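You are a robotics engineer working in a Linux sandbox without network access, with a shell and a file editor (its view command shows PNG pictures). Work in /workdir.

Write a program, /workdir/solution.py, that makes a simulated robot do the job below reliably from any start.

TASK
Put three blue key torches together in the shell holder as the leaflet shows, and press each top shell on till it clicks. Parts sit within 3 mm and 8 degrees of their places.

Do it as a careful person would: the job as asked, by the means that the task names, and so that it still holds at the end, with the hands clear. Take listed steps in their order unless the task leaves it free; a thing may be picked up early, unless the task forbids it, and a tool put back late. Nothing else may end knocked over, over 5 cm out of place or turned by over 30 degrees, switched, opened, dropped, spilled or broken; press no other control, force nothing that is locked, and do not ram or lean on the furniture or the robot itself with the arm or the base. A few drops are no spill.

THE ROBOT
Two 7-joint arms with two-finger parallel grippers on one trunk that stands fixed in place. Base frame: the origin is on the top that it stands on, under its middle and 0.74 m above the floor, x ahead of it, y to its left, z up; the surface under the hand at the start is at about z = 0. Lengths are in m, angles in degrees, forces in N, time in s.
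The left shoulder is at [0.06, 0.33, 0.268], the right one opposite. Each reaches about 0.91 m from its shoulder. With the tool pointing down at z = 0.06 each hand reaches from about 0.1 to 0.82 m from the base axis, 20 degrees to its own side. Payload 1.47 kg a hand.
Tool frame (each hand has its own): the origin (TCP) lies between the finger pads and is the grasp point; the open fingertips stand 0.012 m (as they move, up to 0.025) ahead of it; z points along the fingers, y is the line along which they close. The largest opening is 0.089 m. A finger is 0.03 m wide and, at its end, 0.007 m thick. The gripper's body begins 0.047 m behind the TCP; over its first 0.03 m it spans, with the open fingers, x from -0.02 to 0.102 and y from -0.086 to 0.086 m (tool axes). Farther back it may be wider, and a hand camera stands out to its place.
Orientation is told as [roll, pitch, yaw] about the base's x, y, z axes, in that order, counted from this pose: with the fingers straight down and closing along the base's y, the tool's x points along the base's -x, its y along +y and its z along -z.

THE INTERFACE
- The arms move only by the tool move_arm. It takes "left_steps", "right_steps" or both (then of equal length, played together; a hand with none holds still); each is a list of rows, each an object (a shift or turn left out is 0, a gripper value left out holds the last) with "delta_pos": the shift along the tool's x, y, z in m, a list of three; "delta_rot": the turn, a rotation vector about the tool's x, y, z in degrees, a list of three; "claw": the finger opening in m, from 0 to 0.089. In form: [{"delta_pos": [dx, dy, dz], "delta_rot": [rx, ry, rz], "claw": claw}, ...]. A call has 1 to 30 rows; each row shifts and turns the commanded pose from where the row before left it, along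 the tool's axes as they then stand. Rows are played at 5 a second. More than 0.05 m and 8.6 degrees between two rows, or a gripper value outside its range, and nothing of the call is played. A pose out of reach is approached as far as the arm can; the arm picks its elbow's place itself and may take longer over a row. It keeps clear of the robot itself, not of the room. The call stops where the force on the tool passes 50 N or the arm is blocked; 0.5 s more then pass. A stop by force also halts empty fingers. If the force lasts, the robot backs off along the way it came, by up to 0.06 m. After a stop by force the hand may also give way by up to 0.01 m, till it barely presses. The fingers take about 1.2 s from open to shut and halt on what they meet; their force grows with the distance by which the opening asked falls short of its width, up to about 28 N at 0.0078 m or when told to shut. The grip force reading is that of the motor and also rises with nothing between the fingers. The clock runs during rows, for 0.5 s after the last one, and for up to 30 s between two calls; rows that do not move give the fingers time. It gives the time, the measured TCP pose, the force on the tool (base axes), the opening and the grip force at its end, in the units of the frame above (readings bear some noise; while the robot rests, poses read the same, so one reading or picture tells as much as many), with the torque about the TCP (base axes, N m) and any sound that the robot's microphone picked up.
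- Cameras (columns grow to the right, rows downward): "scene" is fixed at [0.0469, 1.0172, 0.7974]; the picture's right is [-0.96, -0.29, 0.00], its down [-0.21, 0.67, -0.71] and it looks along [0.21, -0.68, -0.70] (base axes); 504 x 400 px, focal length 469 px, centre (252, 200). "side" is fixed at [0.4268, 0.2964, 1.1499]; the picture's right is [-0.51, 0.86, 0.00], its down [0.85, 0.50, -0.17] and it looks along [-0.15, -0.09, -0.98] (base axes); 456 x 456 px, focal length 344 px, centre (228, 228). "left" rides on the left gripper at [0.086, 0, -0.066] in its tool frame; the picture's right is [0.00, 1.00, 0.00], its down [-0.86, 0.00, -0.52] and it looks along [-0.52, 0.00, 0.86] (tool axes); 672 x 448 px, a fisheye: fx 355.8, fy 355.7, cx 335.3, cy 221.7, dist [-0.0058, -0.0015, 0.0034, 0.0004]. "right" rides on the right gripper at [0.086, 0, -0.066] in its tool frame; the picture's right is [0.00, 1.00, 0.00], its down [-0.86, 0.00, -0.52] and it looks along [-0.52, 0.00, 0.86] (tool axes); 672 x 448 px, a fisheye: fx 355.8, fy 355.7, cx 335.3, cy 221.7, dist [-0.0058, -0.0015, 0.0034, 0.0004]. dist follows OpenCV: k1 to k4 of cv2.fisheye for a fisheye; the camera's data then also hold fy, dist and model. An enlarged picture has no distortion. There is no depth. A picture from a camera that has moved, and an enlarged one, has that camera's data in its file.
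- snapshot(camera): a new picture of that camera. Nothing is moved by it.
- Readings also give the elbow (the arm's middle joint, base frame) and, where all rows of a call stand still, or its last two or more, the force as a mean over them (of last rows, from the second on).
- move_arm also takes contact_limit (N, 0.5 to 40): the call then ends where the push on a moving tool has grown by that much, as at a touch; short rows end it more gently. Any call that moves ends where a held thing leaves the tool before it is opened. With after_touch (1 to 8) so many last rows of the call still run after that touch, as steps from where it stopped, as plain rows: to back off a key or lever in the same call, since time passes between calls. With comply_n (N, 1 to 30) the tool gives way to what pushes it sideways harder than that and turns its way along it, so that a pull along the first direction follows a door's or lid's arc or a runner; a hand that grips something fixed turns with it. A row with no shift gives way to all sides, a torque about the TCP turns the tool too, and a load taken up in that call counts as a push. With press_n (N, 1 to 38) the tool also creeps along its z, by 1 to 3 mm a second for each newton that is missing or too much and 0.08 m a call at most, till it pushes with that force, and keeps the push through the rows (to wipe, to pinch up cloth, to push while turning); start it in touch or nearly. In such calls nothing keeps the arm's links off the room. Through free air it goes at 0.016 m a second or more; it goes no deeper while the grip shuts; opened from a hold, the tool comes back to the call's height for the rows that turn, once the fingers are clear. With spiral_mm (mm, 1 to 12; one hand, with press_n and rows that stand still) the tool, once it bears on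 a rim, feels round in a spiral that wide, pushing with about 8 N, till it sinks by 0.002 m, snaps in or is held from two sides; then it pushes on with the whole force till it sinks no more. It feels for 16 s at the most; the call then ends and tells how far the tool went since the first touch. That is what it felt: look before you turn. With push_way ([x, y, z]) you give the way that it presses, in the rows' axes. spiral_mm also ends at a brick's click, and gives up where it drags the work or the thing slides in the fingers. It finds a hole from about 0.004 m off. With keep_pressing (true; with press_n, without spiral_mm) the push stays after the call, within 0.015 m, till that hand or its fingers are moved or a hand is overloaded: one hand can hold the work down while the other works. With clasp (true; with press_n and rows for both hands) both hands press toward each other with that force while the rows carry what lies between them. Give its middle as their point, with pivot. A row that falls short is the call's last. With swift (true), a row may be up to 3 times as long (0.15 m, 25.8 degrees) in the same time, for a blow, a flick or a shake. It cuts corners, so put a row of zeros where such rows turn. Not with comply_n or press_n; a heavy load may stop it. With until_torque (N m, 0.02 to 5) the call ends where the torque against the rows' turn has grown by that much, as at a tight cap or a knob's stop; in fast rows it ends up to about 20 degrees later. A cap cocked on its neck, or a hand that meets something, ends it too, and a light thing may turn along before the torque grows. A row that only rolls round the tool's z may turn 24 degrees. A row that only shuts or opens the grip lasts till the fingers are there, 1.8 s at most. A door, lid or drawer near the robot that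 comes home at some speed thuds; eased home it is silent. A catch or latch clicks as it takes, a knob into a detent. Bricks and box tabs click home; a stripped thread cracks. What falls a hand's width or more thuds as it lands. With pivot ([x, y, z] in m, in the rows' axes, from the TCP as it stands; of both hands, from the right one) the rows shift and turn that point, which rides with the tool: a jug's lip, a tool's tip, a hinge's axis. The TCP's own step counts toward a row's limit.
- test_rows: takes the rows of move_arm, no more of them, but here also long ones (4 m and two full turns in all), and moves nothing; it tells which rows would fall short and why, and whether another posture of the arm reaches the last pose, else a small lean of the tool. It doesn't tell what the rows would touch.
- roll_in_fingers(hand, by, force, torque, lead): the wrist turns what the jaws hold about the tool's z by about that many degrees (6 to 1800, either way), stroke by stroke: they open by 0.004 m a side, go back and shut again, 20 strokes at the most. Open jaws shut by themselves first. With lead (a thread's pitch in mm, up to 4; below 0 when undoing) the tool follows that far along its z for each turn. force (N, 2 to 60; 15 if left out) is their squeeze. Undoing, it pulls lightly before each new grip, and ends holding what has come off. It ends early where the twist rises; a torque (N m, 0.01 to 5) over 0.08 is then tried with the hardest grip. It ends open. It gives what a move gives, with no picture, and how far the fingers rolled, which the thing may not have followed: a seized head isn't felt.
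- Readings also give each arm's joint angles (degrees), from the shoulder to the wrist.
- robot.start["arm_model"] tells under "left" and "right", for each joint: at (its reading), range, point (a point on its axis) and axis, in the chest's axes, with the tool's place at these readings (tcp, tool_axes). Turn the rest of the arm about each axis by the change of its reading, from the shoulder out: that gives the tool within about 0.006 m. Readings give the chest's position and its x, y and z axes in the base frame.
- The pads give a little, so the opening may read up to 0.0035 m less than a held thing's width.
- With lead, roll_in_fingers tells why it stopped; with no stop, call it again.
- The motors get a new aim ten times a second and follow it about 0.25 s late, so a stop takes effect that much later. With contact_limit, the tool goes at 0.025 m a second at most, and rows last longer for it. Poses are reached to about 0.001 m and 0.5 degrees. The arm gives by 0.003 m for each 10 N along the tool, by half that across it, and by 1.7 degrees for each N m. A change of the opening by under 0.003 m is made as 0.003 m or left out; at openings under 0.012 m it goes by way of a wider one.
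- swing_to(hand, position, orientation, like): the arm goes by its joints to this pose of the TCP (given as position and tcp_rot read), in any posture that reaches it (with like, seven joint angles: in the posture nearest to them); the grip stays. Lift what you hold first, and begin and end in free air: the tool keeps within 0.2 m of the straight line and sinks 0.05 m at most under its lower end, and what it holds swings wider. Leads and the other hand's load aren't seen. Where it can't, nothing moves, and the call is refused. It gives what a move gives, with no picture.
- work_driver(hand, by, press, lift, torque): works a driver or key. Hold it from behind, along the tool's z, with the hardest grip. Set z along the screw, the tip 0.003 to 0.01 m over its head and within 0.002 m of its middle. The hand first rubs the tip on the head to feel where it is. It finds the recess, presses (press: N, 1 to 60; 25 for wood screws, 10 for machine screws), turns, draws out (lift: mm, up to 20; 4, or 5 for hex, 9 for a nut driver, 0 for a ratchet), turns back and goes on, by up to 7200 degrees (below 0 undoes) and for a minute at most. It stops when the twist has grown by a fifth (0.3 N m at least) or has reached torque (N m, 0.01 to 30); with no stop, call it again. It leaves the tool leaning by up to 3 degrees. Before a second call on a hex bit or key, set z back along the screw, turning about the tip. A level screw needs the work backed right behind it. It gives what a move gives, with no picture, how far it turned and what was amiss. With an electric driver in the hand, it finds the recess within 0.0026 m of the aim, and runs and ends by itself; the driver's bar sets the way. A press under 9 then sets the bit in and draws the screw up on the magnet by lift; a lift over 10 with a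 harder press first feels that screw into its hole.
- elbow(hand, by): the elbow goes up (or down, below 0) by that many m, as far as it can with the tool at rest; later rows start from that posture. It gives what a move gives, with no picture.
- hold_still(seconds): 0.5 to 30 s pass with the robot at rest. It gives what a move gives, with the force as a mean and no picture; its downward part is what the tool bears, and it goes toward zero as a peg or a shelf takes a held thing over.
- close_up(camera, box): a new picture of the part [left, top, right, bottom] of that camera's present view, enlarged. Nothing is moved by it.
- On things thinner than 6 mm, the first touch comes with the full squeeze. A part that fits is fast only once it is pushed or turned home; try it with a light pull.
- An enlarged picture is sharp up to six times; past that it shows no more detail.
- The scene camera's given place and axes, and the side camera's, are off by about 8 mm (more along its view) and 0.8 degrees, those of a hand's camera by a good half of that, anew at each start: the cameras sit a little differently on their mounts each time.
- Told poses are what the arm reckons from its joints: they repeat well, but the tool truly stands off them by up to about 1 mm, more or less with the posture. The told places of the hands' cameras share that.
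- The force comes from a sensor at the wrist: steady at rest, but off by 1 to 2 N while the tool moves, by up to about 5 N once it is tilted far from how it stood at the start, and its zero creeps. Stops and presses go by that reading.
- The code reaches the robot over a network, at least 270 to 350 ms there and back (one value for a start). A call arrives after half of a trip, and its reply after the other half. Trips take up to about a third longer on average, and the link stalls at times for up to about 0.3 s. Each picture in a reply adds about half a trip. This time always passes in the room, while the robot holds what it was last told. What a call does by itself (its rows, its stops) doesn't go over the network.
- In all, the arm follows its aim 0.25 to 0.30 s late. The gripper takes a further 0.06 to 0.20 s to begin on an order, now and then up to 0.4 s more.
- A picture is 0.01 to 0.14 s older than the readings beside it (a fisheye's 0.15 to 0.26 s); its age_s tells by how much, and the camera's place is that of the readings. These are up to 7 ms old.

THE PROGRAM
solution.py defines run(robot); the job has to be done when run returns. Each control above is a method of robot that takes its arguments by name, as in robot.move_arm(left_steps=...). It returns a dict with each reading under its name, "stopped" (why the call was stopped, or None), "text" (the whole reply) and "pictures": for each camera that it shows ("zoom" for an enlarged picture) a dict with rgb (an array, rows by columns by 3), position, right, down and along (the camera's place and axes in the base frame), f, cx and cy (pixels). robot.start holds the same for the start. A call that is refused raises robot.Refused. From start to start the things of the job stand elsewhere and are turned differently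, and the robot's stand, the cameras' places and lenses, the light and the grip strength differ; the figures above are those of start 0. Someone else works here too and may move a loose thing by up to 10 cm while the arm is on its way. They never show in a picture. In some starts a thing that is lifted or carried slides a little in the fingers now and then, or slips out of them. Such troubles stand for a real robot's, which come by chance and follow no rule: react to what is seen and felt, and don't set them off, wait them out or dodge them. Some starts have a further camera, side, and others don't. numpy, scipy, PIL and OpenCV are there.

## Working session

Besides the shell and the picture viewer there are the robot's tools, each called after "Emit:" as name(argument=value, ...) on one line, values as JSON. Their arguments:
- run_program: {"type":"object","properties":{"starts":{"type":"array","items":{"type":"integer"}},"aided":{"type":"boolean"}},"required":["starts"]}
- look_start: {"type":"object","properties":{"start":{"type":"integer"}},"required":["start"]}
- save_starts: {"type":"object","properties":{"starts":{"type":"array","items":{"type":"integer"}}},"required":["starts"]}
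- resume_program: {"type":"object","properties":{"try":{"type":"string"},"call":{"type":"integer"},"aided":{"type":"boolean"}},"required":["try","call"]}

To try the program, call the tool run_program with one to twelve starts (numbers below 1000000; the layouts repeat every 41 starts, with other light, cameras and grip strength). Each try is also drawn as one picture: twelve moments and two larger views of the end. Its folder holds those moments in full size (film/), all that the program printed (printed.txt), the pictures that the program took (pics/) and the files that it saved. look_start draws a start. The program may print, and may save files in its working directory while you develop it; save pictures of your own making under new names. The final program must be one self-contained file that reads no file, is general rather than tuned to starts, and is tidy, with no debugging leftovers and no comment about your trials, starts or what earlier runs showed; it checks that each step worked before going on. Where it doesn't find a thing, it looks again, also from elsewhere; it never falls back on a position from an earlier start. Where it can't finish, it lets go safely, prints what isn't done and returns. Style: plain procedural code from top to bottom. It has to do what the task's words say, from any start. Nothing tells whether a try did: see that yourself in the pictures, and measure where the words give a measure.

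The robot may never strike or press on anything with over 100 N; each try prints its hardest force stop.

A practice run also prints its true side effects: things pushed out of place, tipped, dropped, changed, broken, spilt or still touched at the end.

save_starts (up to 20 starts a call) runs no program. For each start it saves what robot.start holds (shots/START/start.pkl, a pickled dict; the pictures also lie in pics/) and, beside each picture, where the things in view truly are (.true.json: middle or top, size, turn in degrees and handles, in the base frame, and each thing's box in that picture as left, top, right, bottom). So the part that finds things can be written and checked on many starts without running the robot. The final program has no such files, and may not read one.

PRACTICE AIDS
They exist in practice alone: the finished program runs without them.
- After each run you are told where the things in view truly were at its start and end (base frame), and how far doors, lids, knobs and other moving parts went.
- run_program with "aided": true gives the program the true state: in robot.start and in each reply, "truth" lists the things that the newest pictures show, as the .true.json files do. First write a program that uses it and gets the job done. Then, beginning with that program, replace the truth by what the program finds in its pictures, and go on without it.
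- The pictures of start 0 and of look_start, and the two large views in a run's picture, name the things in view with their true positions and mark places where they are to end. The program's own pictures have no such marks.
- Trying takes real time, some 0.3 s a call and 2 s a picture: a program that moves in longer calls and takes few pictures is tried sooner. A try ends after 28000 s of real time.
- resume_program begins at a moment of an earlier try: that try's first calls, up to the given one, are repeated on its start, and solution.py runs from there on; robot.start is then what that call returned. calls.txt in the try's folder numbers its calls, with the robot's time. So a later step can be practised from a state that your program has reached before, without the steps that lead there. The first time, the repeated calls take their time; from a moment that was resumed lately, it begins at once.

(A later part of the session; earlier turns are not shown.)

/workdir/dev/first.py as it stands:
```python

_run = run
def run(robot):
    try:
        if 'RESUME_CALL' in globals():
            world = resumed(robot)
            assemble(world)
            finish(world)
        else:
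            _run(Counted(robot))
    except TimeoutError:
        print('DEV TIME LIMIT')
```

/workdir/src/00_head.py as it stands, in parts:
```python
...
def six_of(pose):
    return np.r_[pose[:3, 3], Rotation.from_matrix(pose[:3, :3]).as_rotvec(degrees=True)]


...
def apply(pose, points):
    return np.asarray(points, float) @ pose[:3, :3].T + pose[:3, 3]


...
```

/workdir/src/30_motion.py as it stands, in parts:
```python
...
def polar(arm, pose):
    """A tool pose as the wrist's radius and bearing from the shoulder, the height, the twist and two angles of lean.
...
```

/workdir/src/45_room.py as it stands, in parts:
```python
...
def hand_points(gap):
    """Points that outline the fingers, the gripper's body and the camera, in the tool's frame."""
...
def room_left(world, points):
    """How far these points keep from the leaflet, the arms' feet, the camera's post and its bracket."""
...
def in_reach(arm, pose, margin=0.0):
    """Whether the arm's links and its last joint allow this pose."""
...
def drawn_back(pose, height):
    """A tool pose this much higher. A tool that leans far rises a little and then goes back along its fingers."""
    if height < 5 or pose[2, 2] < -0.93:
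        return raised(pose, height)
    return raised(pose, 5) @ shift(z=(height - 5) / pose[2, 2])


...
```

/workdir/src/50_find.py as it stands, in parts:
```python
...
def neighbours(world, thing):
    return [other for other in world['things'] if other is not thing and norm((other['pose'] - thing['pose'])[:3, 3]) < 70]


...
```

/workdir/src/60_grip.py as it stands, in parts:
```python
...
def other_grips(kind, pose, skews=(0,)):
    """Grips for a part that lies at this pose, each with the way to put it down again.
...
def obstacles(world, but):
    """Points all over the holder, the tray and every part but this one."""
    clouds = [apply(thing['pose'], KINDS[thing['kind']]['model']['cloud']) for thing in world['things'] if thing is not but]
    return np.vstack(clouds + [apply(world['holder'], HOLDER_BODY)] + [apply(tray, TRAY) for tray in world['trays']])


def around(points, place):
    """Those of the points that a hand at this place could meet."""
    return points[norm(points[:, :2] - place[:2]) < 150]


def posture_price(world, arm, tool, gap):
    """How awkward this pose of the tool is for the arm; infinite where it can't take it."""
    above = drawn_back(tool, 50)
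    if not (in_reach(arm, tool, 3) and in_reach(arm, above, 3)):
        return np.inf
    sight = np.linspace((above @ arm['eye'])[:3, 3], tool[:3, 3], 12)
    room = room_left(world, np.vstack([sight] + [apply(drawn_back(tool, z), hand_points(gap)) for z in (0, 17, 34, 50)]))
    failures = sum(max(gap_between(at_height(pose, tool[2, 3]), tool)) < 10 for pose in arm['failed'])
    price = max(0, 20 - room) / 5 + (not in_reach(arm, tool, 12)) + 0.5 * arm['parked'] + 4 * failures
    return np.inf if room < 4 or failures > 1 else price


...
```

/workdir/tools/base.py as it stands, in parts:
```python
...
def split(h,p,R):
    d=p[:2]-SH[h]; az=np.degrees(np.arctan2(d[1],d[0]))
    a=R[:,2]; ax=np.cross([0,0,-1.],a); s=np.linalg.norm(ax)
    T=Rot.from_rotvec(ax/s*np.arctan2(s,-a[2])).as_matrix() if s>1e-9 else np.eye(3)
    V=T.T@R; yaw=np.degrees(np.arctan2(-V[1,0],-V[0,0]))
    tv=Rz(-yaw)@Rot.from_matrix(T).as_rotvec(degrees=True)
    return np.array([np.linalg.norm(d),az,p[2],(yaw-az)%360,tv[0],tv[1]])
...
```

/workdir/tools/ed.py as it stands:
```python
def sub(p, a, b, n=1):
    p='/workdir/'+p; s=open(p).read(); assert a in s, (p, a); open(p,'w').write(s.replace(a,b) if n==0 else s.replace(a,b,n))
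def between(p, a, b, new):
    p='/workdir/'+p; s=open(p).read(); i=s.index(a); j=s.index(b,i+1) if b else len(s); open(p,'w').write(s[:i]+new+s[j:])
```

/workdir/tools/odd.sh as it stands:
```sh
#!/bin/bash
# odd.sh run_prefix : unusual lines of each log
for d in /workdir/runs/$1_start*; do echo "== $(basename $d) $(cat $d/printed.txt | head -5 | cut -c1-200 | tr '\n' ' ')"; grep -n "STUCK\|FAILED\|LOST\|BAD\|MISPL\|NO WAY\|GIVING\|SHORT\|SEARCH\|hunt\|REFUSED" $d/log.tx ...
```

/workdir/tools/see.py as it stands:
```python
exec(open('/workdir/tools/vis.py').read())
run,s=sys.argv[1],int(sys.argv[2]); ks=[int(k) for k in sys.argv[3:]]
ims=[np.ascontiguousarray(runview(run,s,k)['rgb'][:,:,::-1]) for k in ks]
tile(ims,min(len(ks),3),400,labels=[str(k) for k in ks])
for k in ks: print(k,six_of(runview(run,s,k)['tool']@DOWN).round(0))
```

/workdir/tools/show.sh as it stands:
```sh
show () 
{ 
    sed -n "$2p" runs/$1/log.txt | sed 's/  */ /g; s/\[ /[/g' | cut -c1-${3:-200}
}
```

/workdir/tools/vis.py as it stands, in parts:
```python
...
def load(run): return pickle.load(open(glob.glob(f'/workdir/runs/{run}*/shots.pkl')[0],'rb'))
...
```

```bash
cd /workdir; cat > /tmp/c.py <<'EOF'
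src=open('/workdir/tools/plan.py').read().split("if __name__")[0]; exec(src)
w=pickle.load(open('/workdir/runs/026_start12/world_383.pkl','rb'))
for a in w['arms']: a['failed']=[]
t=[x for x in w['things'] if x['kind']=='button' and 'nest' not in x][0]
print(six_of(t['pose']), [(x['kind'],x['pose'][:2,3].round()) for x in neighbours(w,t)])
near=around(obstacles(w,t),t['pose'][:3,3])
rows=[]
for g in other_grips('button',t['pose'],(0,20,-20,40,-40)):
    tool=t['pose']@g['pose']
    for arm in w['arms']:
        if in_reach(arm,tool,-8):
            gap=g['span']+6
            above=drawn_back(tool,50)
            sight=np.linspace((above @ arm['eye'])[:3, 3], tool[:3, 3], 12)
            rs=[room_left(w,apply(drawn_back(tool,z),hand_points(gap))) for z in (0,17,34,50)]
            if min(rs)>-6: print(arm['hand'],polar(arm,tool),'price %.1f'%g['price'],'span %.0f'%g['span'],'room',np.array(rs),'sight %.0f'%room_left(w,sight),in_reach(arm,tool,3),in_reach(arm,above,3),in_reach(arm,tool,0),in_reach(arm,above,0))
EOF
python /tmp/c.py; cat dev/btn.py
```

```text
[ 27.5 246.9  -0.4   0.3   0.4  92.7] []
left [223.4 -82.9  29.3 195.5   0.5 -36. ] price 3.2 span 13 room [-1.4  0.5  7.1 16.8] sight 27 True True True True
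right [439.1  86.4  29.3  26.1   0.5 -36. ] price 3.2 span 13 room [-1.4  0.5  7.1 16.8] sight 27 True True True True
left [295.4 -79.2  26.4  11.6  -0.6  58. ] price 4.3 span 13 room [ 2.2 12.3 17.2 24.5] sight 35 False False True False
right [374.   81.5  26.4 211.   -0.6  58. ] price 4.3 span 13 room [ 2.2 12.3 17.2 24.5] sight 35 True True True True
left [ 238.3 -121.    29.3  173.5    0.5  -36. ] price 4.5 span 13 room [ 1.8  5.4 14.8 26.4] sight 29 True True True True
left [275.5 -64.   26.4  16.4  -0.6  58. ] price 5.6 span 13 room [ 1.7  6.8 24.3 44.6] sight 31 False False True True
right [429.8  73.7  26.4 238.8  -0.6  58. ] price 5.6 span 13 room [ 1.7  6.8 24.3 44.6] sight 31 True True True True

def run(robot):
    global IN_HAND
    IN_HAND = (1.5, 1.0, 1.0, 6, 10, 6)
    world = resumed(robot)
    thing = [t for t in world['things'] if t['kind'] == 'button' and t['pose'][1, 3] > 550][0]
    arm = world['arms'][0]
    stop = shift(260, 640) @ turn(z=150)
    for spec in [(0, 0, 1.0, (90,), 13.1), (-12.7, 0.05, 0.8, (180,), 11.9), (-12.7, 0.05, 2.2, (180,), 11.9), (0, 15.8, 0.8, (90,), 9.1)]:
        GRIPS['button'] = [spec]
        way = dict(grips_for('button', False)[0], arm=arm, gap=spec[4] + 10, stop=stop)
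        trace('GRIP', spec, polar(arm, thing['pose'] @ way['pose']), polar(arm, stop @ way['pose']))
        take(world, thing, way)
        measure_held(thing, way)
        for d in ((0, 60), (0, -60), (70, 0), (-70, 0)):
            st = move(arm, [shift(*d) @ arm['pose']], 30); trace(d, st, arm['gap'])
            if st: return
        lay_down(world, thing, way)
    save_world(world)
```

```bash
cd /workdir; cat > /tmp/e.py <<'EOF'
exec(open('/workdir/tools/ed.py').read())
sub('src/60_grip.py',"price = max(0, 20 - room) / 5 + (not","price = max(0, 20 - room) / 5 + 3 * (room < 4) + (not")
sub('src/60_grip.py',"return np.inf if room < 4 or","return np.inf if room < 1 or")
EOF
python /tmp/e.py; python tools/plan.py 0 | grep "^12"; tools/build.sh dev/log.py dev/first.py
```

```text
12 ref:l12/0.6 ref:l38/3.8 but:l24/1.2 but:r0/3.5 but:l36/11.8 top:l12/0.7
1843 solution.py
```

Emit:
run_program(starts=[9,11,12,13])

```text
start 9: the program ran to its end; ended at 2096 s after 810 calls; force stops 0; side effects: kt ring1 is still touched; picture: runs/033_start9/film.png
truly, at the start (base frame, m): bottom shell middle [0.004, 0.502, 0.01], turned -165.0 degrees; cell module middle [0.315, 0.596, 0.009], turned 79.0 degrees; lamp reflector middle [0.068, 0.035, 0.012], turned -37.0 degrees; large button middle [0.439, 0.47, 0.004], turned 18.0 degrees; swivel ring middle [0.227, 0.009, 0.013], turned 4.0 degrees; bottom shell middle [0.246, 0.476, 0.01], turned 3.0 degrees; cell module middle [0.438, 0.359, 0.009], turned 16.0 degrees; lamp reflector middle [0.171, 0.089, 0.011], turned -55.0 degrees; swivel ring middle [0.231, -0.047, 0.013], turned 4.0 degrees; bottom shell middle [0.377, 0.483, 0.01], turned 90.0 degrees; cell module middle [0.431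, 0.252, 0.009], turned 152.0 degrees; lamp reflector middle [0.195, 0.167, 0.012], turned -137.0 degrees; large button middle [0.097, 0.469, 0.004], turned -10.0 degrees; swivel ring middle [0.235, -0.103, 0.013], turned 4.0 degrees; top shell middle [0.395, 0.0, 0.008], turned -16.0 degrees; top shell middle [0.451, -0.145, 0.008], turned 161.0 degrees
truly, at the end (base frame, m): bottom shell middle [0.335, 0.302, 0.018], turned 1.0 degrees; cell module middle [0.328, 0.139, 0.027], turned 8.0 degrees; lamp reflector middle [0.053, 0.023, 0.011], turned -61.0 degrees; large button middle [0.34, 0.16, 0.03], turned -30.0 degrees; swivel ring middle [0.276, 0.134, 0.019], turned 17.0 degrees; bottom shell middle [0.335, 0.222, 0.018], turned 1.0 degrees; cell module middle [0.327, 0.296, 0.024], turned 0.0 degrees; lamp reflector middle [0.366, 0.219, 0.024], turned 1.0 degrees; swivel ring middle [0.328, 0.401, 0.053], turned 0.0 degrees; bottom shell middle [0.336, 0.147, 0.022], turned 8.0 degrees; cell module middle [0.328, 0.216, 0.024], turned 1.0 degrees; lamp reflector middle [0.365, 0.148, 0.034], turned 8.0 degrees; large button middle [0.343, 0.235, 0.024], turned -39.0 degrees; swivel ring middle [0.189, 0.139, 0.003], turned 0.0 degrees; top shell middle [0.395, 0.0, 0.008], turned -16.0 degrees; top shell middle [0.451, -0.145, 0.008], turned 161.0 degrees
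DEV TIME LIMIT

start 11: the program ran to its end; ended at 1271 s after 595 calls; force stops 0; side effects: none; picture: runs/033_start11/film.png
truly, at the start (base frame, m): bottom shell middle [0.234, 0.467, 0.01], turned 72.0 degrees; cell module middle [0.183, 0.171, 0.009], turned -156.0 degrees; lamp reflector middle [0.151, 0.012, 0.012], turned 23.0 degrees; large button middle [0.187, -0.038, 0.004], turned 169.0 degrees; swivel ring middle [0.247, -0.209, 0.013], turned 15.0 degrees; bottom shell middle [0.305, 0.283, 0.01], turned 116.0 degrees; cell module middle [0.436, 0.127, 0.009], turned -21.0 degrees; lamp reflector middle [0.065, -0.063, 0.012], turned 89.0 degrees; large button middle [0.428, -0.041, 0.004], turned -126.0 degrees; swivel ring middle [0.262, -0.263, 0.013], turned 15.0 degrees; bottom shell middle [0.333, 0.462, 0.01], turned 170.0 degrees; cell module middle [0.393, 0.207, 0.009], turned 120.0 degrees; lamp reflector middle [0.379, -0.143, 0.012], turned 13.0 degrees; large button middle [0.2, 0.012, 0.004], turned -117.0 degrees; swivel ring middle [0.276, -0.317, 0.013], turned 15.0 degrees; top shell middle [0.051, -0.163, 0.008], turned -97.0 degrees
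truly, at the end (base frame, m): bottom shell middle [0.334, 0.103, 0.018], turned 1.0 degrees; cell module middle [0.326, 0.097, 0.024], turned 1.0 degrees; lamp reflector middle [0.365, 0.02, 0.024], turned -2.0 degrees; swivel ring middle [0.273, 0.1, 0.024], turned 1.0 degrees; bottom shell middle [0.334, 0.024, 0.018], turned -1.0 degrees; cell module middle [0.326, 0.019, 0.024], turned -1.0 degrees; lamp reflector middle [0.365, 0.1, 0.024], turned 1.0 degrees; large button middle [0.342, 0.116, 0.024], turned -39.0 degrees; swivel ring middle [0.273, 0.021, 0.024], turned 5.0 degrees; bottom shell middle [0.334, -0.057, 0.018], turned 1.0 degrees; cell module middle [0.327, -0.062, 0.024], turned 1.0 degrees; lamp reflector middle [0.365, -0.06, 0.024], turned 0.0 degrees; swivel ring middle [0.274, -0.059, 0.024], turned 2.0 degrees; top shell middle [0.334, 0.103, 0.032], turned 1.0 degrees; top shell middle [0.334, 0.024, 0.032], turned -1.0 degrees; top shell middle [0.334, -0.057, 0.032], turned 1.0 degrees

start 12: the program ran to its end; ended at 1486 s after 625 calls; force stops 0; side effects: none; picture: runs/033_start12/film.png
truly, at the start (base frame, m): bottom shell middle [0.292, 0.316, 0.01], turned -19.0 degrees; cell module middle [0.383, 0.472, 0.009], turned 39.0 degrees; lamp reflector middle [0.093, 0.001, 0.011], turned 86.0 degrees; large button middle [0.453, 0.059, 0.004], turned 74.0 degrees; swivel ring middle [0.276, -0.064, 0.013], turned -1.0 degrees; bottom shell middle [0.288, 0.452, 0.01], turned -66.0 degrees; cell module middle [0.209, 0.559, 0.009], turned -120.0 degrees; lamp reflector middle [0.173, 0.181, 0.012], turned -108.0 degrees; large button middle [0.203, 0.391, 0.004], turned -164.0 degrees;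 swivel ring middle [0.275, -0.12, 0.013], turned -1.0 degrees; bottom shell middle [0.411, 0.531, 0.01], turned -3.0 degrees; cell module middle [0.438, 0.233, 0.009], turned -135.0 degrees; lamp reflector middle [0.148, -0.038, 0.012], turned 24.0 degrees; swivel ring middle [0.274, -0.176, 0.013], turned -1.0 degrees; top shell middle [0.155, -0.194, 0.008], turned -109.0 degrees; top shell middle [0.458, -0.199, 0.008], turned 175.0 degrees
truly, at the end (base frame, m): bottom shell middle [0.333, 0.124, 0.018], turned 0.0 degrees; cell module middle [0.327, 0.037, 0.024], turned 0.0 degrees; lamp reflector middle [0.366, 0.2, 0.024], turned 0.0 degrees; large button middle [0.341, 0.137, 0.024], turned -39.0 degrees; swivel ring middle [0.276, -0.064, 0.013], turned -1.0 degrees; bottom shell middle [0.334, 0.043, 0.018], turned 0.0 degrees; cell module middle [0.326, 0.118, 0.024], turned 0.0 degrees; lamp reflector middle [0.364, 0.121, 0.024], turned 0.0 degrees; large button middle [0.342, 0.055, 0.024], turned -38.0 degrees; swivel ring middle [0.272, 0.121, 0.024], turned 1.0 degrees; bottom shell middle [0.335, 0.204, 0.018], turned 0.0 degrees; cell module middle [0.327, 0.198, 0.024], turned 0.0 degrees; lamp reflector middle [0.365, 0.04, 0.024], turned 1.0 degrees; large button middle [0.027, 0.246, 0.004], turned 92.0 degrees; swivel ring middle [0.273, 0.04, 0.024], turned 2.0 degrees; top shell middle [0.155, -0.194, 0.008], turned -109.0 degrees
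Not done: torch 3 lacks its button, swivel ring, top shell.

start 13: the program ran to its end; ended at 1431 s after 703 calls; force stops 0; side effects: none; picture: runs/033_start13/film.png
truly, at the start (base frame, m): bottom shell middle [0.433, 0.399, 0.01], turned 65.0 degrees; cell module middle [0.494, 0.173, 0.009], turned -179.0 degrees; lamp reflector middle [0.203, 0.169, 0.012], turned -169.0 degrees; large button middle [0.3, 0.357, 0.004], turned 31.0 degrees; swivel ring middle [0.268, -0.029, 0.013], turned 0.0 degrees; bottom shell middle [0.259, 0.274, 0.01], turned -109.0 degrees; cell module middle [0.225, 0.406, 0.009], turned -108.0 degrees; lamp reflector middle [0.056, 0.06, 0.012], turned 10.0 degrees; large button middle [0.193, 0.048, 0.004], turned -114.0 degrees; swivel ring middle [0.268, -0.085, 0.013], turned 0.0 degrees; bottom shell middle [0.397, 0.58, 0.01], turned 100.0 degrees; cell module middle [0.589, 0.433, 0.009], turned 73.0 degrees; lamp reflector middle [0.234, 0.175, 0.012], turned -38.0 degrees; large button middle [0.167, 0.27, 0.004], turned 172.0 degrees; swivel ring middle [0.268, -0.141, 0.013], turned 0.0 degrees; top shell middle [0.22, -0.254, 0.008], turned 157.0 degrees
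truly, at the end (base frame, m): bottom shell middle [0.385, 0.094, 0.018], turned -1.0 degrees; cell module middle [0.377, 0.089, 0.024], turned -2.0 degrees; lamp reflector middle [0.416, 0.09, 0.024], turned -1.0 degrees; swivel ring middle [0.324, 0.169, 0.024], turned 2.0 degrees; bottom shell middle [0.383, 0.253, 0.018], turned 0.0 degrees; cell module middle [0.377, 0.167, 0.024], turned 1.0 degrees; lamp reflector middle [0.414, 0.25, 0.024], turned 0.0 degrees; large button middle [0.392, 0.185, 0.024], turned -37.0 degrees; swivel ring middle [0.323, 0.251, 0.024], turned 3.0 degrees; bottom shell middle [0.385, 0.173, 0.018], turned 1.0 degrees; cell module middle [0.376, 0.247, 0.024], turned 0.0 degrees; lamp reflector middle [0.415, 0.17, 0.024], turned 0.0 degrees; large button middle [0.391, 0.266, 0.024], turned -40.0 degrees; swivel ring middle [0.324, 0.093, 0.024], turned 5.0 degrees; top shell middle [0.383, 0.253, 0.032], turned 0.0 degrees; top shell middle [0.385, 0.094, 0.032], turned -1.0 degrees
```

```bash
cd /workdir; tools/odd.sh 033 40; for s in 9 11 12 13; do ls -l --time-style=full-iso runs/033_start$s/log.txt | awk '{print $7}'; grep "=== saved" runs/033_start$s/log.txt | tail -1; done
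```

```text
== 033_start11 
369: check reflector [0.37 -0.57 -1.53 7.17 -0.09 -0.51] 0.75 BAD
372:[115] check reflector [0.06 0.07 -1.63 7.69 -0.15 -0.46] 0.89 BAD
395: LOST top shell [47.76 -161.12 14.36 0.82 -0.16 -96.35] 36.8 time: 1126.2 ng left the tool; the commanded pose is now the measured one
== 033_start12 Not done: torch 3 lacks its button, swivel ring, top shell. 
117: STUCK
124: STUCK
293: GRIP FAILED
300: GRIP FAILED
303:NO WAY button
306:[93] [94] [95] [96] hunt button [324.19 119.82 18. ] 45 [] False
307:hunt button [324.19 119.82 18. ] 45 [] False
308:[97] [98] [99] hunt button [324. 39.82 18. ] 45 [] False
311:hunt button [324. 39.82 18. ] 45 [(0.28), (0.07)] [355.9 39.07 6.08 -20.42 -2.64 -90.81]
312:[100] [101] [102] hunt button [324.38 199.82 18. ] 45 [] False
313:hunt button [324.38 199.82 18. ] 45 [] False
314:[103] [104] [105] hunt button [298.84 -64.83 18. ] 45 [] False
315:hunt button [298.84 -64.83 18. ] 45 [] False
316:[106] [107] [108] hunt button [297.74 -119.97 18. ] 45 [] False
317:hunt button [297.74 -119.97 18. ] 45 [] False
318:[109] [110] [111] hunt button [296.66 -176.16 18. ] 45 [] False
319:hunt button [296.66 -176.16 18. ] 45 [] False
326: GRIP FAILED
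334: GRIP FAILED
341: GRIP FAILED
348: GRIP FAILED
351:NO WAY button
== 033_start13 
164: STUCK
171: STUCK
178: STUCK
185: STUCK
192: STUCK
199: STUCK
200: GIVING UP THIS GRIP
217: STUCK
224: STUCK
231: STUCK
238: STUCK
245: STUCK
== 033_start9 DEV TIME LIMIT 
212: GRIP FAILED
220: GRIP FAILED
228: GRIP FAILED
235: GRIP FAILED
243: GRIP FAILED
249:NO WAY reflector
253:hunt reflector [324.74 219.87 18. ] 45 [(0.1), (0.19), (0.22)] [325.25 214.32 24.21 23.03 -7.18 89.63]
259:hunt reflector [324.74 219.87 18. ] 45 [(0.1), (0.09), (0.19), (0.23)] [359.99 220.67 24.7 7.77 -46.51 -16.1 ]
265:hunt reflector [324.74 299.87 18. ] 45 [(0.22), (0.1), (0.06), (0.11), (0.23)] [319.05 293.77 15.78 -98.5 -43.36 -80.86]
271:hunt reflector [324.74 299.87 18. ] 45 [(0.22), (0.1), (0.14), (0.11), (0.23)] [319.05 293.77 15.78 -98.5 -43.36 -80.86]
277:hunt reflector [324.74 139.87 18. ] 45 [(0.19), (0.1), (0.15), (0.14), (0.09)] [361.31 136.73 34.76 -57.21 -77.89 -40.14]
283:hunt reflector [324.74 139.87 18. ] 45 [(0.19), (0.1), (0.15), (0.14), (0.09)] [361.31 136.73 34.76 -57.21 -77.89 -40.14]
289:hunt reflector [250.43 10.92 18. ] 45 [] False
295:hunt reflector [250.43 10.92 18. ] 45 [] False
301:hunt reflector [254.7 -44.19 18. ] 45 [] False
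307:hunt reflector [254.7 -44.19 18. ] 45 [] False
313:hunt reflector [259.36 -99.32 18. ] 45 [(0.28), (0.28), (0.26), (0.28)] [225.6 -103.22 9.13 86.48 -55.24 66.3 ]
319:hunt reflector [259.36 -99.32 18. ] 45 [(0.28), (0.28), (0.26), (0.28)] [225.6 -103.22 9.13 86.48 -55.24 66.3 ]
332:NO WAY reflector
393: check swivel ring [-1.87 -0.32 3.87 0.78 -0.32 0.19] 0.09 BAD
395:[146] check swivel ring [-0.38 1.39 1.19 -5.2 -2.18 -10.04] 0.14 BAD
397:[148] check swivel ring [1.2 0.77 -3.42 -17.52 -10.17 -6.52] 0.17 BAD
398: MISPLACED swivel ring
409:hunt swivel ring [279.83 138.47 18. ] 20 [(0.19), (0.17), (0.16), (0.14)] [301.08 136.08 21.12 58.42 11.17 155.85]
415:hunt swivel ring [279.83 138.47 18. ] 20 [(0.49), (0.39), (0.27), (0.32), (0.17)] [268.19 137.15 32.39 69.68 -53.98 78.07]
424:hunt swivel ring [279.21 138.09 18. ] 20 [(0.17), (0.14), (0.2), (0.1)] [301.6 135.54 10.94 48.7 5.63 158.76]
430:hunt swivel ring [279.21 138.09 18. ] 20 [(0.13), (0.41), (0.26), (0.18), (0.17)] [274.81 137.85 23.36 -88.44 -9.12 4.52]
431:[161] [162] [163] hunt swivel ring [372.85 284.65 18. ] 20 [] False
432:hunt swivel ring [372.85 284.65 18. ] 20 [] False
438:hunt swivel ring [324.74 139.87 18. ] 45 [(0.21), (0.18), (0.16)] [313.61 134.85 22.91 4.57 -17.85 1.57]
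444:hunt swivel ring [324.74 139.87 18. ] 45 [(0.23), (0.45), (0.29)] [333.3 138.44 23.11 -89.95 -3.83 -2.95]
449:hunt swivel ring [324.74 219.87 18. ] 45 [(0.11), (0.16), (0.18), (0.15)] [314.62 215.27 41.23 8.27 -17.95 3.77]
455:hunt swivel ring [324.74 219.87 18. ] 45 [(0.26), (0.39), (0.36), (0.27), (0.08)] [335.1 219.27 11.42 -87.56 21.23 22.37]
460:hunt swivel ring [279.7 137.91 18. ] 20 [(0.14), (0.13)] [300.78 134.98 8.82 42.8 13.31 156.38]
466:hunt swivel ring [279.7 137.91 18. ] 20 [(0.58), (0.42), (0.27), (0.19), (0.43)] [274.62 137.1 22.28 79.32 5.9 9.71]
478: STUCK
485: STUCK
492: STUCK
496: GIVING UP THIS GRIP
510: GIVING UP THIS GRIP
00:21:24.892092011
=== saved at call 797 cpu 706.11
00:07:09.256790250
=== saved at call 589 cpu 183.75
00:12:55.009105511
=== saved at call 619 cpu 461.69
00:09:00.300089484
=== saved at call 698 cpu 176.45
```

View /workdir/runs/033_start9/film.png

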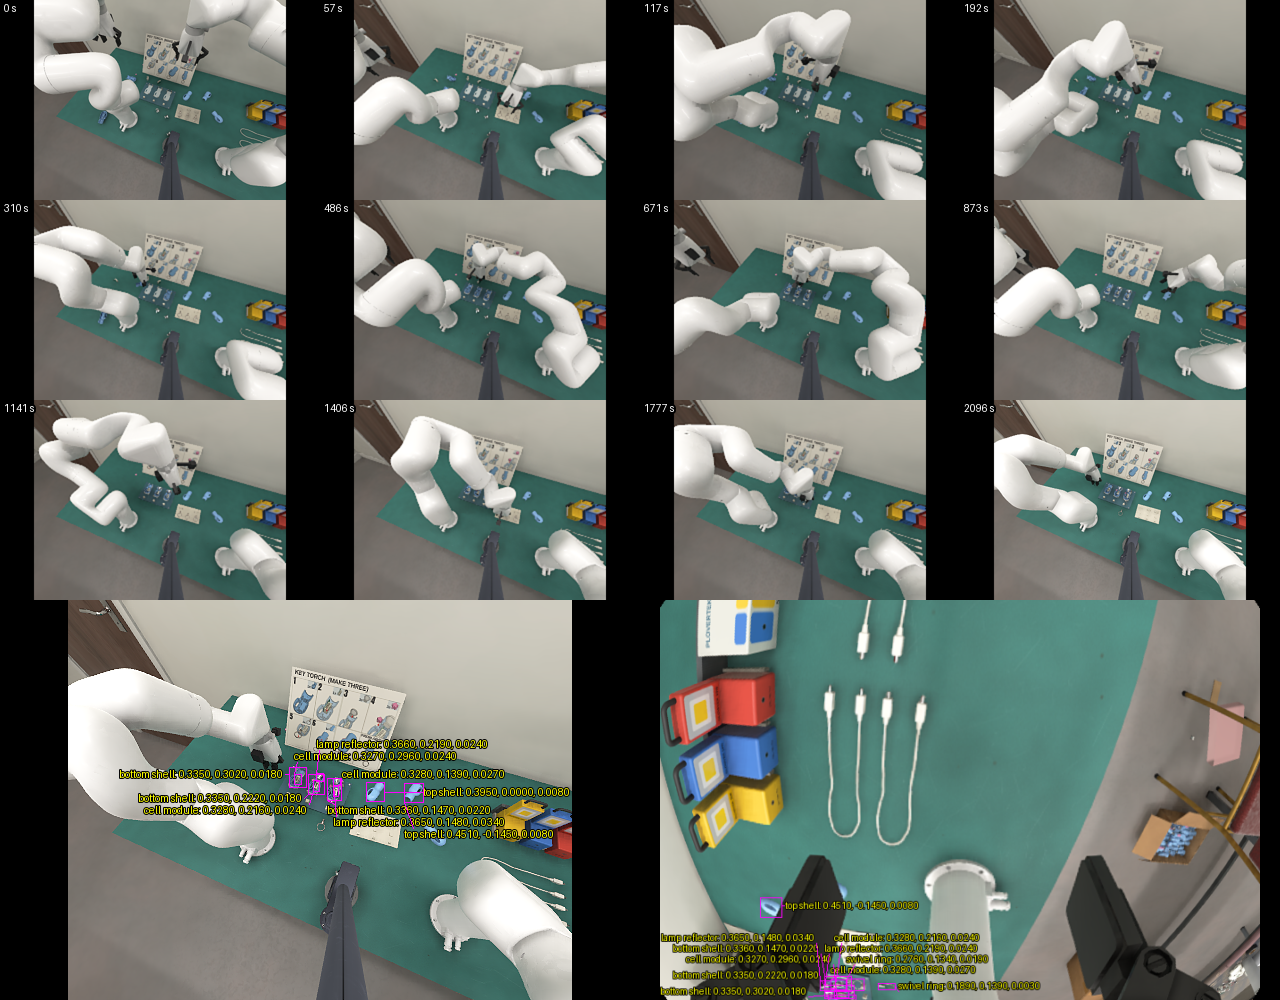

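```bash
cd /workdir; source tools/show.sh; show 033_start9 205,249 170; echo ......; show 033_start9 376,398 170; echo ===== 12; show 033_start12 286,302 170;  show 033_start12 320,350 170
```

```text
 check reflector [0.57 0.01 -1.33 -0.21 -0.44 0.03] 0.74 
=== saved at call 306 cpu 89.1
reflector to 2 right price 9.45 relay
 unwind right None [-13.7, 7.3, 56.8, 155.1, 65.4, 58.4, -155.1] [308.55 37.53 75.01 285.84 0.23 58. ]
[76] look reflector right [66.73 34.99 10.81 -4.44 -13.62 -36.52] moved [-0.53 -1.1 0.53 -0.11 -0.29 0.07] [0.83, 0.83, 0.26]
 lower 5 [5.15 -3.63 8.77] [-0.02 0.19 0.22] [-0.5 -1.5 0.3] 39.5
 gripped 8.77 39.5 [-0.5 -1.5 0.3] [5.15 -3.63 8.77]
 GRIP FAILED
 opened 39.5 [-0.36 -1.67 0.34]
=== saved at call 317 cpu 90.47
reflector to 2 left price 11.1 relay
 unwind left None [29.7, 41.2, 37.5, 106.8, 5.3, 90.2, -147.8] [530.64 -62.71 74.95 26.06 0.09 58. ]
[77] look reflector left [67.52 34.61 10.98 -4.29 -13.71 -36.73] moved [0.87 0.17 -0.04 0.14 -0.03 -0.23] [0.83, 0.83, 0.26]
 lower 5 [4.18 -4.08 8.77] [-0.05 -0.07 -0.04] [-1.7 -0.7 -0.3] 40.0
 gripped 8.77 40.0 [-1.7 -0.7 -0.3] [4.18 -4.08 8.77]
 GRIP FAILED
 opened 40.0 [-1.69 -0.52 -0.18]
=== saved at call 332 cpu 92.05
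reflector to 2 right price 13.96 relay
 unwind right None [133.7, -46.1, -98.3, 160.6, 20.4, 30.6, -122.9] [306.5 37.56 75.04 285.7 0.31 58. ]
[78] look reflector right [67.87 35.02 10.94 -3.97 -13.79 -36.53] moved [0.02 0.53 -0.05 0.35 0.03 0.16] [0.83, 0.83, 0.26]
 lower 5 [3.22 -2.57 8.03] [0.17 0.08 -0.13] [-0.3 -1.3 0.3] 39.5
 gripped 8.03 39.5 [-0.3 -1.3 0.3] [3.22 -2.57 8.03]
 GRIP FAILED
 opened 39.5 [-0.39 -1.3 0.28]
=== saved at call 348 cpu 93.61
reflector to 2 left price 14.97 relay
[79] look reflector left [67.95 34.35 10.48 -3.71 -14.07 -36.52] moved [0.34 -0.49 -0.55 0.33 -0.19 -0.04] [0.82, 0.82, 0.27]
 lower 5 [4.46 -3.57 7.91] [0.38 -0.3 0.05] [-1.9 -0.6 -0.2] 40.0
 gripped 7.91 40.0 [-1.9 -0.6 -0.2] [4.46 -3.57 7.91]
 GRIP FAILED
 opened 40.0 [-1.76 -0.56 -0.08]
=== saved at call 359 cpu 94.98
reflector to 2 left price 6.19 relay
[80] look reflector left [67.56 34.41 10.83 -3.69 -13.89 -36.52] moved [-0.26 -0.17 0.43 -0.03 0.18 0.01] [0.87, 0.87, 0.26]
 lower 5 [-0.21 0.19 5. ] [0.37 0.05 -0.01] [-1.8 -0.5 0. ] 50.7
 lower 0 [-0.01 0.09 -0. ] [0.37 0.05 -0.01] [-1.5 -0.5 0.2] 50.7
 gripped -0.0 19.9 [-1.59 -0.5 0.23] [-0.01 0.19 0.1 ]
 GRIP FAILED
 opened 50.7 [-1.59 -0.58 0.35]
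=== saved at call 368 cpu 96.56
reflector to 2 right price 6.76 relay
[81] look reflector right [53.36 23.34 10.28 -6.8 -12.94 -63.12] moved [-4.72 -17.36 0.89 -6.35 -0.18 -25.96] [0.15, 0.78, 0.2]
=== saved at call 374 cpu 98.24
NO WAY reflector
......
=== saved at call 529 cpu 350.49
swivel ring to 0 left price 0.0 
[141] look swivel ring left [227.63 8.79 12.99 -0.26 -0.02 4.13] moved [-0.11 -1.15 1.82 0.36 -0.91 1.27] [0.71, 0.71, 0.52]
 lower 5 [-0.44 0.51 4.96] [0.04 0.01 0.03] [-2.3 -0.8 -0.1] 42.0
 lower 0 [-0.44 -0.39 -0.24] [0.04 0.01 0.03] [-2.2 -1.2 -0.2] 42.0
 gripped -0.24 28.8 [-2.08 -1.11 0.27] [-0.34 -0.29 -0.24]
[142] held [-0.6 -0.26 0.81 12.35 3.06 0.01] 0.76 gap 28.0
 grip off 0 0.53 12.76
[143] nest 0 [-0.46 -1.68 0.36 -0.17 -0.47 1.37] 0.71
 lower 5.5 [-0.28 -0.09 5.57] [-0.3 -0. -0.03] [-2.1 -0.8 0.2] 28.0
 lower -3 [-0.18 2.91 -0.63] [-0.21 -0.05 -0.22] [-0.9 8. 4.1] 16.5
 left swivel ring -0.63 spare 0 nudge (0, 0)
 opened 35.3 [-2.09 -0.94 0.19]
[144] nest 0 [-0.11 -1.38 0.17 0.01 -0.34 0.57] 0.66
 check button [0.34 -0.14 -0.54 -0.27 0.14 -0.44] 0.6 
 check reflector [1.15 0.08 -1.48 3.86 0.32 -0.02] 0.66 
 check cell module [0.44 -0.33 -0.72 -0.11 -0.03 -0.03] 0.84 
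 check swivel ring [-1.87 -0.32 3.87 0.78 -0.32 0.19] 0.09 BAD
[145] nest 0 [0.02 -1.18 0.66 0.22 -0.45 0.55] 0.67
[146] check swivel ring [-0.38 1.39 1.19 -5.2 -2.18 -10.04] 0.14 BAD
[147] nest 0 [0.21 -0.75 0.46 0.15 -0.31 0.61] 0.64
[148] check swivel ring [1.2 0.77 -3.42 -17.52 -10.17 -6.52] 0.17 BAD
 MISPLACED swivel ring
===== 12
 check reflector [-0.68 0.51 -1.4 2.21 -0.64 -0.47] 0.8 
 check cell module [-0.63 0.75 -1.48 0.21 0. -0.05] 0.79 
=== saved at call 416 cpu 103.95
button to 2 left price 11.58 relay
[90] look button left [28.15 246.65 -0.1 0.27 -0.17 92.41] moved [0.12 -0.97 0.34 -0.43 -0.48 -0.26] [0.77, 0.77, 0.45]
 lower 5 [-9.79 -12.34 25.49] [-0.08 0.14 0.06] [0.7 -0.5 0.3] 25.5
 gripped 25.49 25.5 [0.7 -0.5 0.3] [-9.79 -12.34 25.49]
 GRIP FAILED
 opened 25.5 [0.82 -0.56 0.25]
=== saved at call 427 cpu 104.87
button to 2 left price 15.2 relay
[91] look button left [27.96 246.03 -0.26 0.3 0.01 92.46] moved [-0.61 0.22 -0.15 0.13 0.09 0.05] [0.75, 0.75, 0.35]
 lower 5 [-8.72 -12.3 26.34] [0.16 0.15 -0.09] [0.7 -0.6 0.7] 25.2
 gripped 26.34 25.2 [0.7 -0.6 0.7] [-8.72 -12.3 26.34]
 GRIP FAILED
 opened 25.2 [0.61 -0.58 0.62]
=== saved at call 434 cpu 105.66
[112] [113] [114] [115] [116] identify pink [29.59 245.3 ] [('butt', (0.69)), ('butt', (0.31)), ('butt', (0.23)), ('butt', (0.3)), ('butt', (0.29)), ('butt', (0.23)), ('b
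 found button [27.59 247.1 -0.46 0.22 0.27 92.56] 92.56 0.69
button to 2 left price 11.22 relay
[117] look button left [27.78 245.89 0.15 0.26 -0.12 92.44] moved [-1.22 -0.13 0.6 -0.23 -0.27 -0.12] [0.79, 0.79, 0.35]
 lower 5 [-8.56 -11.33 25.13] [-0.07 0.06 -0.07] [0.7 -0.1 0.2] 25.5
 gripped 25.13 25.5 [0.7 -0.1 0.2] [-8.56 -11.33 25.13]
 GRIP FAILED
 opened 25.5 [0.61 -0.11 0.27]
=== saved at call 490 cpu 426.24
button to 2 right price 11.52 relay
 unwind right None [164.9, -102.3, -108.6, 141.6, -137.2, 34.0, 30.2] [314.1 75.16 75.46 217.24 -0.1 58. ]
[118] look button right [26.68 246.07 -0.4 -0.29 0.35 92.7 ] moved [0.22 1.09 -0.55 -0.03 0.65 0.26] [0.81, 0.81, 0.27]
 lower 5 [2.2 -5.39 8.79] [-0.08 0.22 -0.02] [0.4 -0.1 0. ] 24.9
 gripped 8.79 24.9 [0.4 -0.1 0. ] [2.2 -5.39 8.79]
 GRIP FAILED
 opened 24.9 [0.38 -0.14 -0.01]
=== saved at call 504 cpu 427.16
button to 2 right price 14.98 relay
[119] look button right [26.86 246.06 -0.15 -0.23 0.36 92.61] moved [-0.02 -0.18 0.25 0.04 -0.04 -0.09] [0.82, 0.82, 0.26]
 lower 5 [2.31 -4.99 8.45] [-0.03 0.05 -0.01] [0.3 0.1 0.1] 24.9
 gripped 8.45 24.9 [0.3 0.1 0.1] [2.31 -4.99 8.45]
 GRIP FAILED
 opened 24.9 [0.29 0.03 0.02]
=== saved at call 512 cpu 427.89
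button to 2 left price 15.47 relay
[120] look button left [28. 246.64 -0.27 0.37 0.04 92.58] moved [0.53 -1.17 -0.11 0.17 -0.58 -0.03] [0.77, 0.77, 0.33]
 lower 5 [-9.72 -12.19 25.9 ] [-0.1 0.03 -0.05] [0.7 0. 0.6] 25.5
 gripped 25.9 25.5 [0.7 0. 0.6] [-9.72 -12.19 25.9 ]
 GRIP FAILED
 opened 25.5 [0.82 -0.01 0.61]
=== saved at call 522 cpu 428.77
```

```bash
cd /workdir; source tools/show.sh; show 033_start13 150,275 150 | grep -v "lower [0-9]\|grip off"
```

```text
 laid cell module [391.1 360.27 -0.49 0.11 -0.02 0.43]
 opened 19.2 [0.62 0.74 -0.8 ]
=== saved at call 217 cpu 67.84
cell module to 2 left price 0.0 
[61] look cell module left [390.86 360.34 -0.89 0.04 0.11 0.02] moved [0.96 0.51 -0.89 0.04 0.11 -0.06] [0.82, 0.82, 0.53]
 gripped 0.22 13.9 [-0.02 0.03 0.14] [-0.13 0.34 0.22]
[62] held [0.11 0.35 0.55 0.66 0.61 0.52] 0.76 gap 13.9
[63] nest 2 [1.33 0.19 0.41 -0.1 0.11 0.19] 0.65
 lower -3 [-0.03 -0.59 3.75] [0.02 -0.01 0.33] [-0.4 0.1 -0.3] 13.9
 left cell module 3.75 spare 0 nudge (0, 0)
 STUCK
[64] held [-0.04 0. -0.01 -0.02 0.12 0. ] 0.74 gap 13.9
[65] nest 2 [2.14 -0.68 0.63 -0.03 0.07 0.01] 0.65
 lower -3 [0.53 -0.19 4.55] [0.33 0.13 0.15] [0.3 0. -0.4] 13.9
 left cell module 4.55 spare 0 nudge (0, 0.5)
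 STUCK
[66] held [0.01 -0. 0. -0.01 -0. 0. ] 0.75 gap 13.9
[67] nest 2 [1.21 -0.84 0.37 -0.1 0.08 -0.09] 0.65
 lower -3 [-0.03 0.29 3.8 ] [-0.3 0.24 -0.14] [0.3 0.1 -0.7] 13.9
 left cell module 3.8 spare 0 nudge (0, -0.5)
 STUCK
[68] held [0. -0. -0.01 -0.01 0.01 -0.01] 0.75 gap 13.9
[69] nest 2 [1.24 -1.42 0.25 -0.03 0.14 -0.11] 0.65
 lower -3 [0. 0.12 4. ] [-0.18 -0.01 -0.16] [-0.3 0.3 -0.3] 13.9
 left cell module 4.0 spare 0 nudge (0, 0)
 STUCK
[70] held [0. 0. 0.01 0.02 0.03 -0.01] 0.75 gap 13.9
[71] nest 2 [1.72 -1.32 0.14 -0.1 0.05 -0.07] 0.64
 lower -3 [0.31 -0.03 4.55] [-0.2 0.17 -0.11] [0. 0.1 0.1] 13.9
 left cell module 4.55 spare 0 nudge (-0.7, 0)
 STUCK
[72] held [0.01 -0.02 0. -0.09 -0.02 0.02] 0.75 gap 13.9
[73] nest 2 [0.99 -1.19 0.66 -0.13 0.13 -0.04] 0.65
 lower -3 [-0.23 -0.15 4.02] [0.24 -0.24 0.3 ] [0. 0.4 0. ] 13.9
 left cell module 4.02 spare 0 nudge (0.7, 0)
 STUCK
 GIVING UP THIS GRIP
 lower -6 [0.2 -0.07 -0.46] [-0.02 0.03 -0.06] [0.1 0.4 0.4] 13.9
 laid cell module [370.11 359.75 -0.46 -0.02 -0.03 0.14]
 opened 19.2 [0.22 0.31 -0.11]
=== saved at call 285 cpu 74.66
cell module to 2 left price 0.0 
[74] look cell module left [370.12 360.14 -0.52 0.08 0.16 -0.14] moved [0.22 0.31 -0.52 0.08 0.16 -0.22] [0.84, 0.84, 0.55]
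 gripped 0.24 13.9 [0.34 0.02 0. ] [-0.02 0.35 0.24]
[75] held [-0.03 0.28 0.1 0.14 0.54 0.3 ] 0.75 gap 13.9
[76] nest 2 [1.16 -1. 0.39 -0.11 0.07 -0.06] 0.64
 lower -3 [-0.11 0.1 4.01] [-0.14 -0.03 0.36] [0.5 -0.1 -0.3] 13.9
 left cell module 4.01 spare 0 nudge (0, 0)
 STUCK
[77] held [0.03 0.03 0.06 0.15 0.11 -0.03] 0.73 gap 13.9
[78] nest 2 [1.18 -1. 0.17 -0.13 0.08 -0.07] 0.65
 lower -3 [-0.14 0.02 4. ] [-0.17 0.27 0.08] [0.4 0.1 -0.4] 13.9
 left cell module 4.0 spare 0 nudge (0, 0.5)
 STUCK
[79] held [0.02 -0. 0.02 -0. 0. -0. ] 0.73 gap 13.9
[80] nest 2 [1.61 -1.14 0.82 -0.08 0.05 -0.18] 0.64
 lower -3 [0.08 -0.04 4.29] [0.29 -0.06 -0.13] [-0.5 0.6 0.3] 13.9
 left cell module 4.29 spare 0 nudge (0, -0.5)
 STUCK
[81] held [-0.01 0. -0.01 -0.01 0.03 0.01] 0.74 gap 13.9
[82] nest 2 [1.3 -1.25 0.35 -0.09 0.09 -0.14] 0.64
 lower -3 [-0.03 0.47 4.34] [-0.01 -0.06 0.1 ] [-0.5 0.2 0.1] 13.9
 left cell module 4.34 spare 0 nudge (0, 0)
 STUCK
[83] held [0.02 0. 0.03 0.02 0.01 0. ] 0.73 gap 13.9
[84] nest 2 [1.14 -1.38 0.64 -0.06 0.1 -0.1 ] 0.65
 lower -3 [-0.56 -0.57 3.97] [0.07 0.04 0.14] [0.1 0. -0.1] 13.9
 left cell module 3.97 spare 0 nudge (-0.7, 0)
 STUCK
[85] held [0.01 -0. 0.02 -0.01 0.01 0.01] 0.74 gap 13.9
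[86] nest 2 [0.65 -1.79 0.36 -0.04 0.06 0.57] 0.65
 lower -3 [-0.17 0.41 -0.6 ] [0.06 -0.21 -0. ] [0.1 0.6 0.8] 13.9
 left cell module -0.6 spare 0 nudge (0.7, 0)
 opened 19.2 [0.21 0.49 0.2 ]
[87] nest 2 [1.38 -1.15 0.36 -0.12 0.08 0.45] 0.71
 check cell module [-0.45 -0.66 -1.29 -0.75 -0.1 0.17] 0.72 
=== saved at call 350 cpu 82.55
reflector to 0 left price 0.0 
[88] look reflector left [202.87 168.93 10.87 -20.37 -1.84 -167.61] moved [0.37 -0.65 -0.2 -0.18 0.09 -0.23] [0.78, 0.78, 0.22]
 gripped 0.28 27.5 [0.36 0.57 -0.65] [-0.07 0.02 0.28]
[89] held [0.03 -0.22 0.76 -0.27 -0.51 0.17] 0.82 gap 27.5
[90] nest 0 [-0.09 -1.36 0.11 -0.13 -0.34 0.33] 0.68
 lower -3 [0.16 -0.15 2.01] [-0.07 -0.33 0.1 ] [0.7 0.3 0.5] 27.5
 left reflector 2.01 spare 1.98 nudge (0, 0)
 opened 32.5 [0.57 0.15 0.05]
[91] nest 0 [-0.47 -0.7 -0.11 -0.03 -0.2 0.21] 0.7
 check cell module [0.97 0.4 -1.05 0.1 -0.35 0.15] 0.87 
 check reflector [0.31 -0.01 -1.15 2.16 0.06 -0.14] 0.73 
=== saved at call 370 cpu 87.92
reflector to 1 left price 0.01 relay
[92] look reflector left [233.85 175.01 10.99 -4.48 -13.42 -38.1 ] moved [-0.36 0.37 0.28 -0.05 0.04 -0.14] [0.78, 0.78, 0.27]
```

```bash
cd /workdir; sed -n '310,318p' runs/033_start9/calls.txt | cut -c1-330; sed -n '420,427p;498,504p' runs/033_start12/calls.txt | cut -c1-330; python tools/see.py 033 9 76 77 80 81 142 144
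```

```text
310 700.7 s move_arm
311 701.2 s close_up
312 704.1 s move_arm
313 706.6 s move_arm
314 708.3 s move_arm
315 709.5 s move_arm
316 710.8 s move_arm
317 712.9 s move_arm
318 716.1 s move_arm
420 896.7 s move_arm
421 900.2 s move_arm
422 900.5 s close_up
423 902.8 s move_arm
424 904.3 s move_arm
425 905.4 s move_arm
426 906.7 s move_arm
427 908.2 s move_arm
498 1217.5 s close_up
499 1219.9 s move_arm
500 1222.4 s move_arm
501 1224.2 s move_arm
502 1225.3 s move_arm
503 1226.5 s move_arm
504 1228.8 s move_arm
76 [137. -17.  75.  19.  55. -33.]
77 [135. -17.  76.  19.  56. -34.]
80 [129.  31.  77.  -0.  48.   3.]
81 [128.  32.  76.  -0.  48.   4.]
142 [326. 107.  74.   0.  -0.   0.]
144 [325. 148. 102.  -0.  -0.   2.]
```

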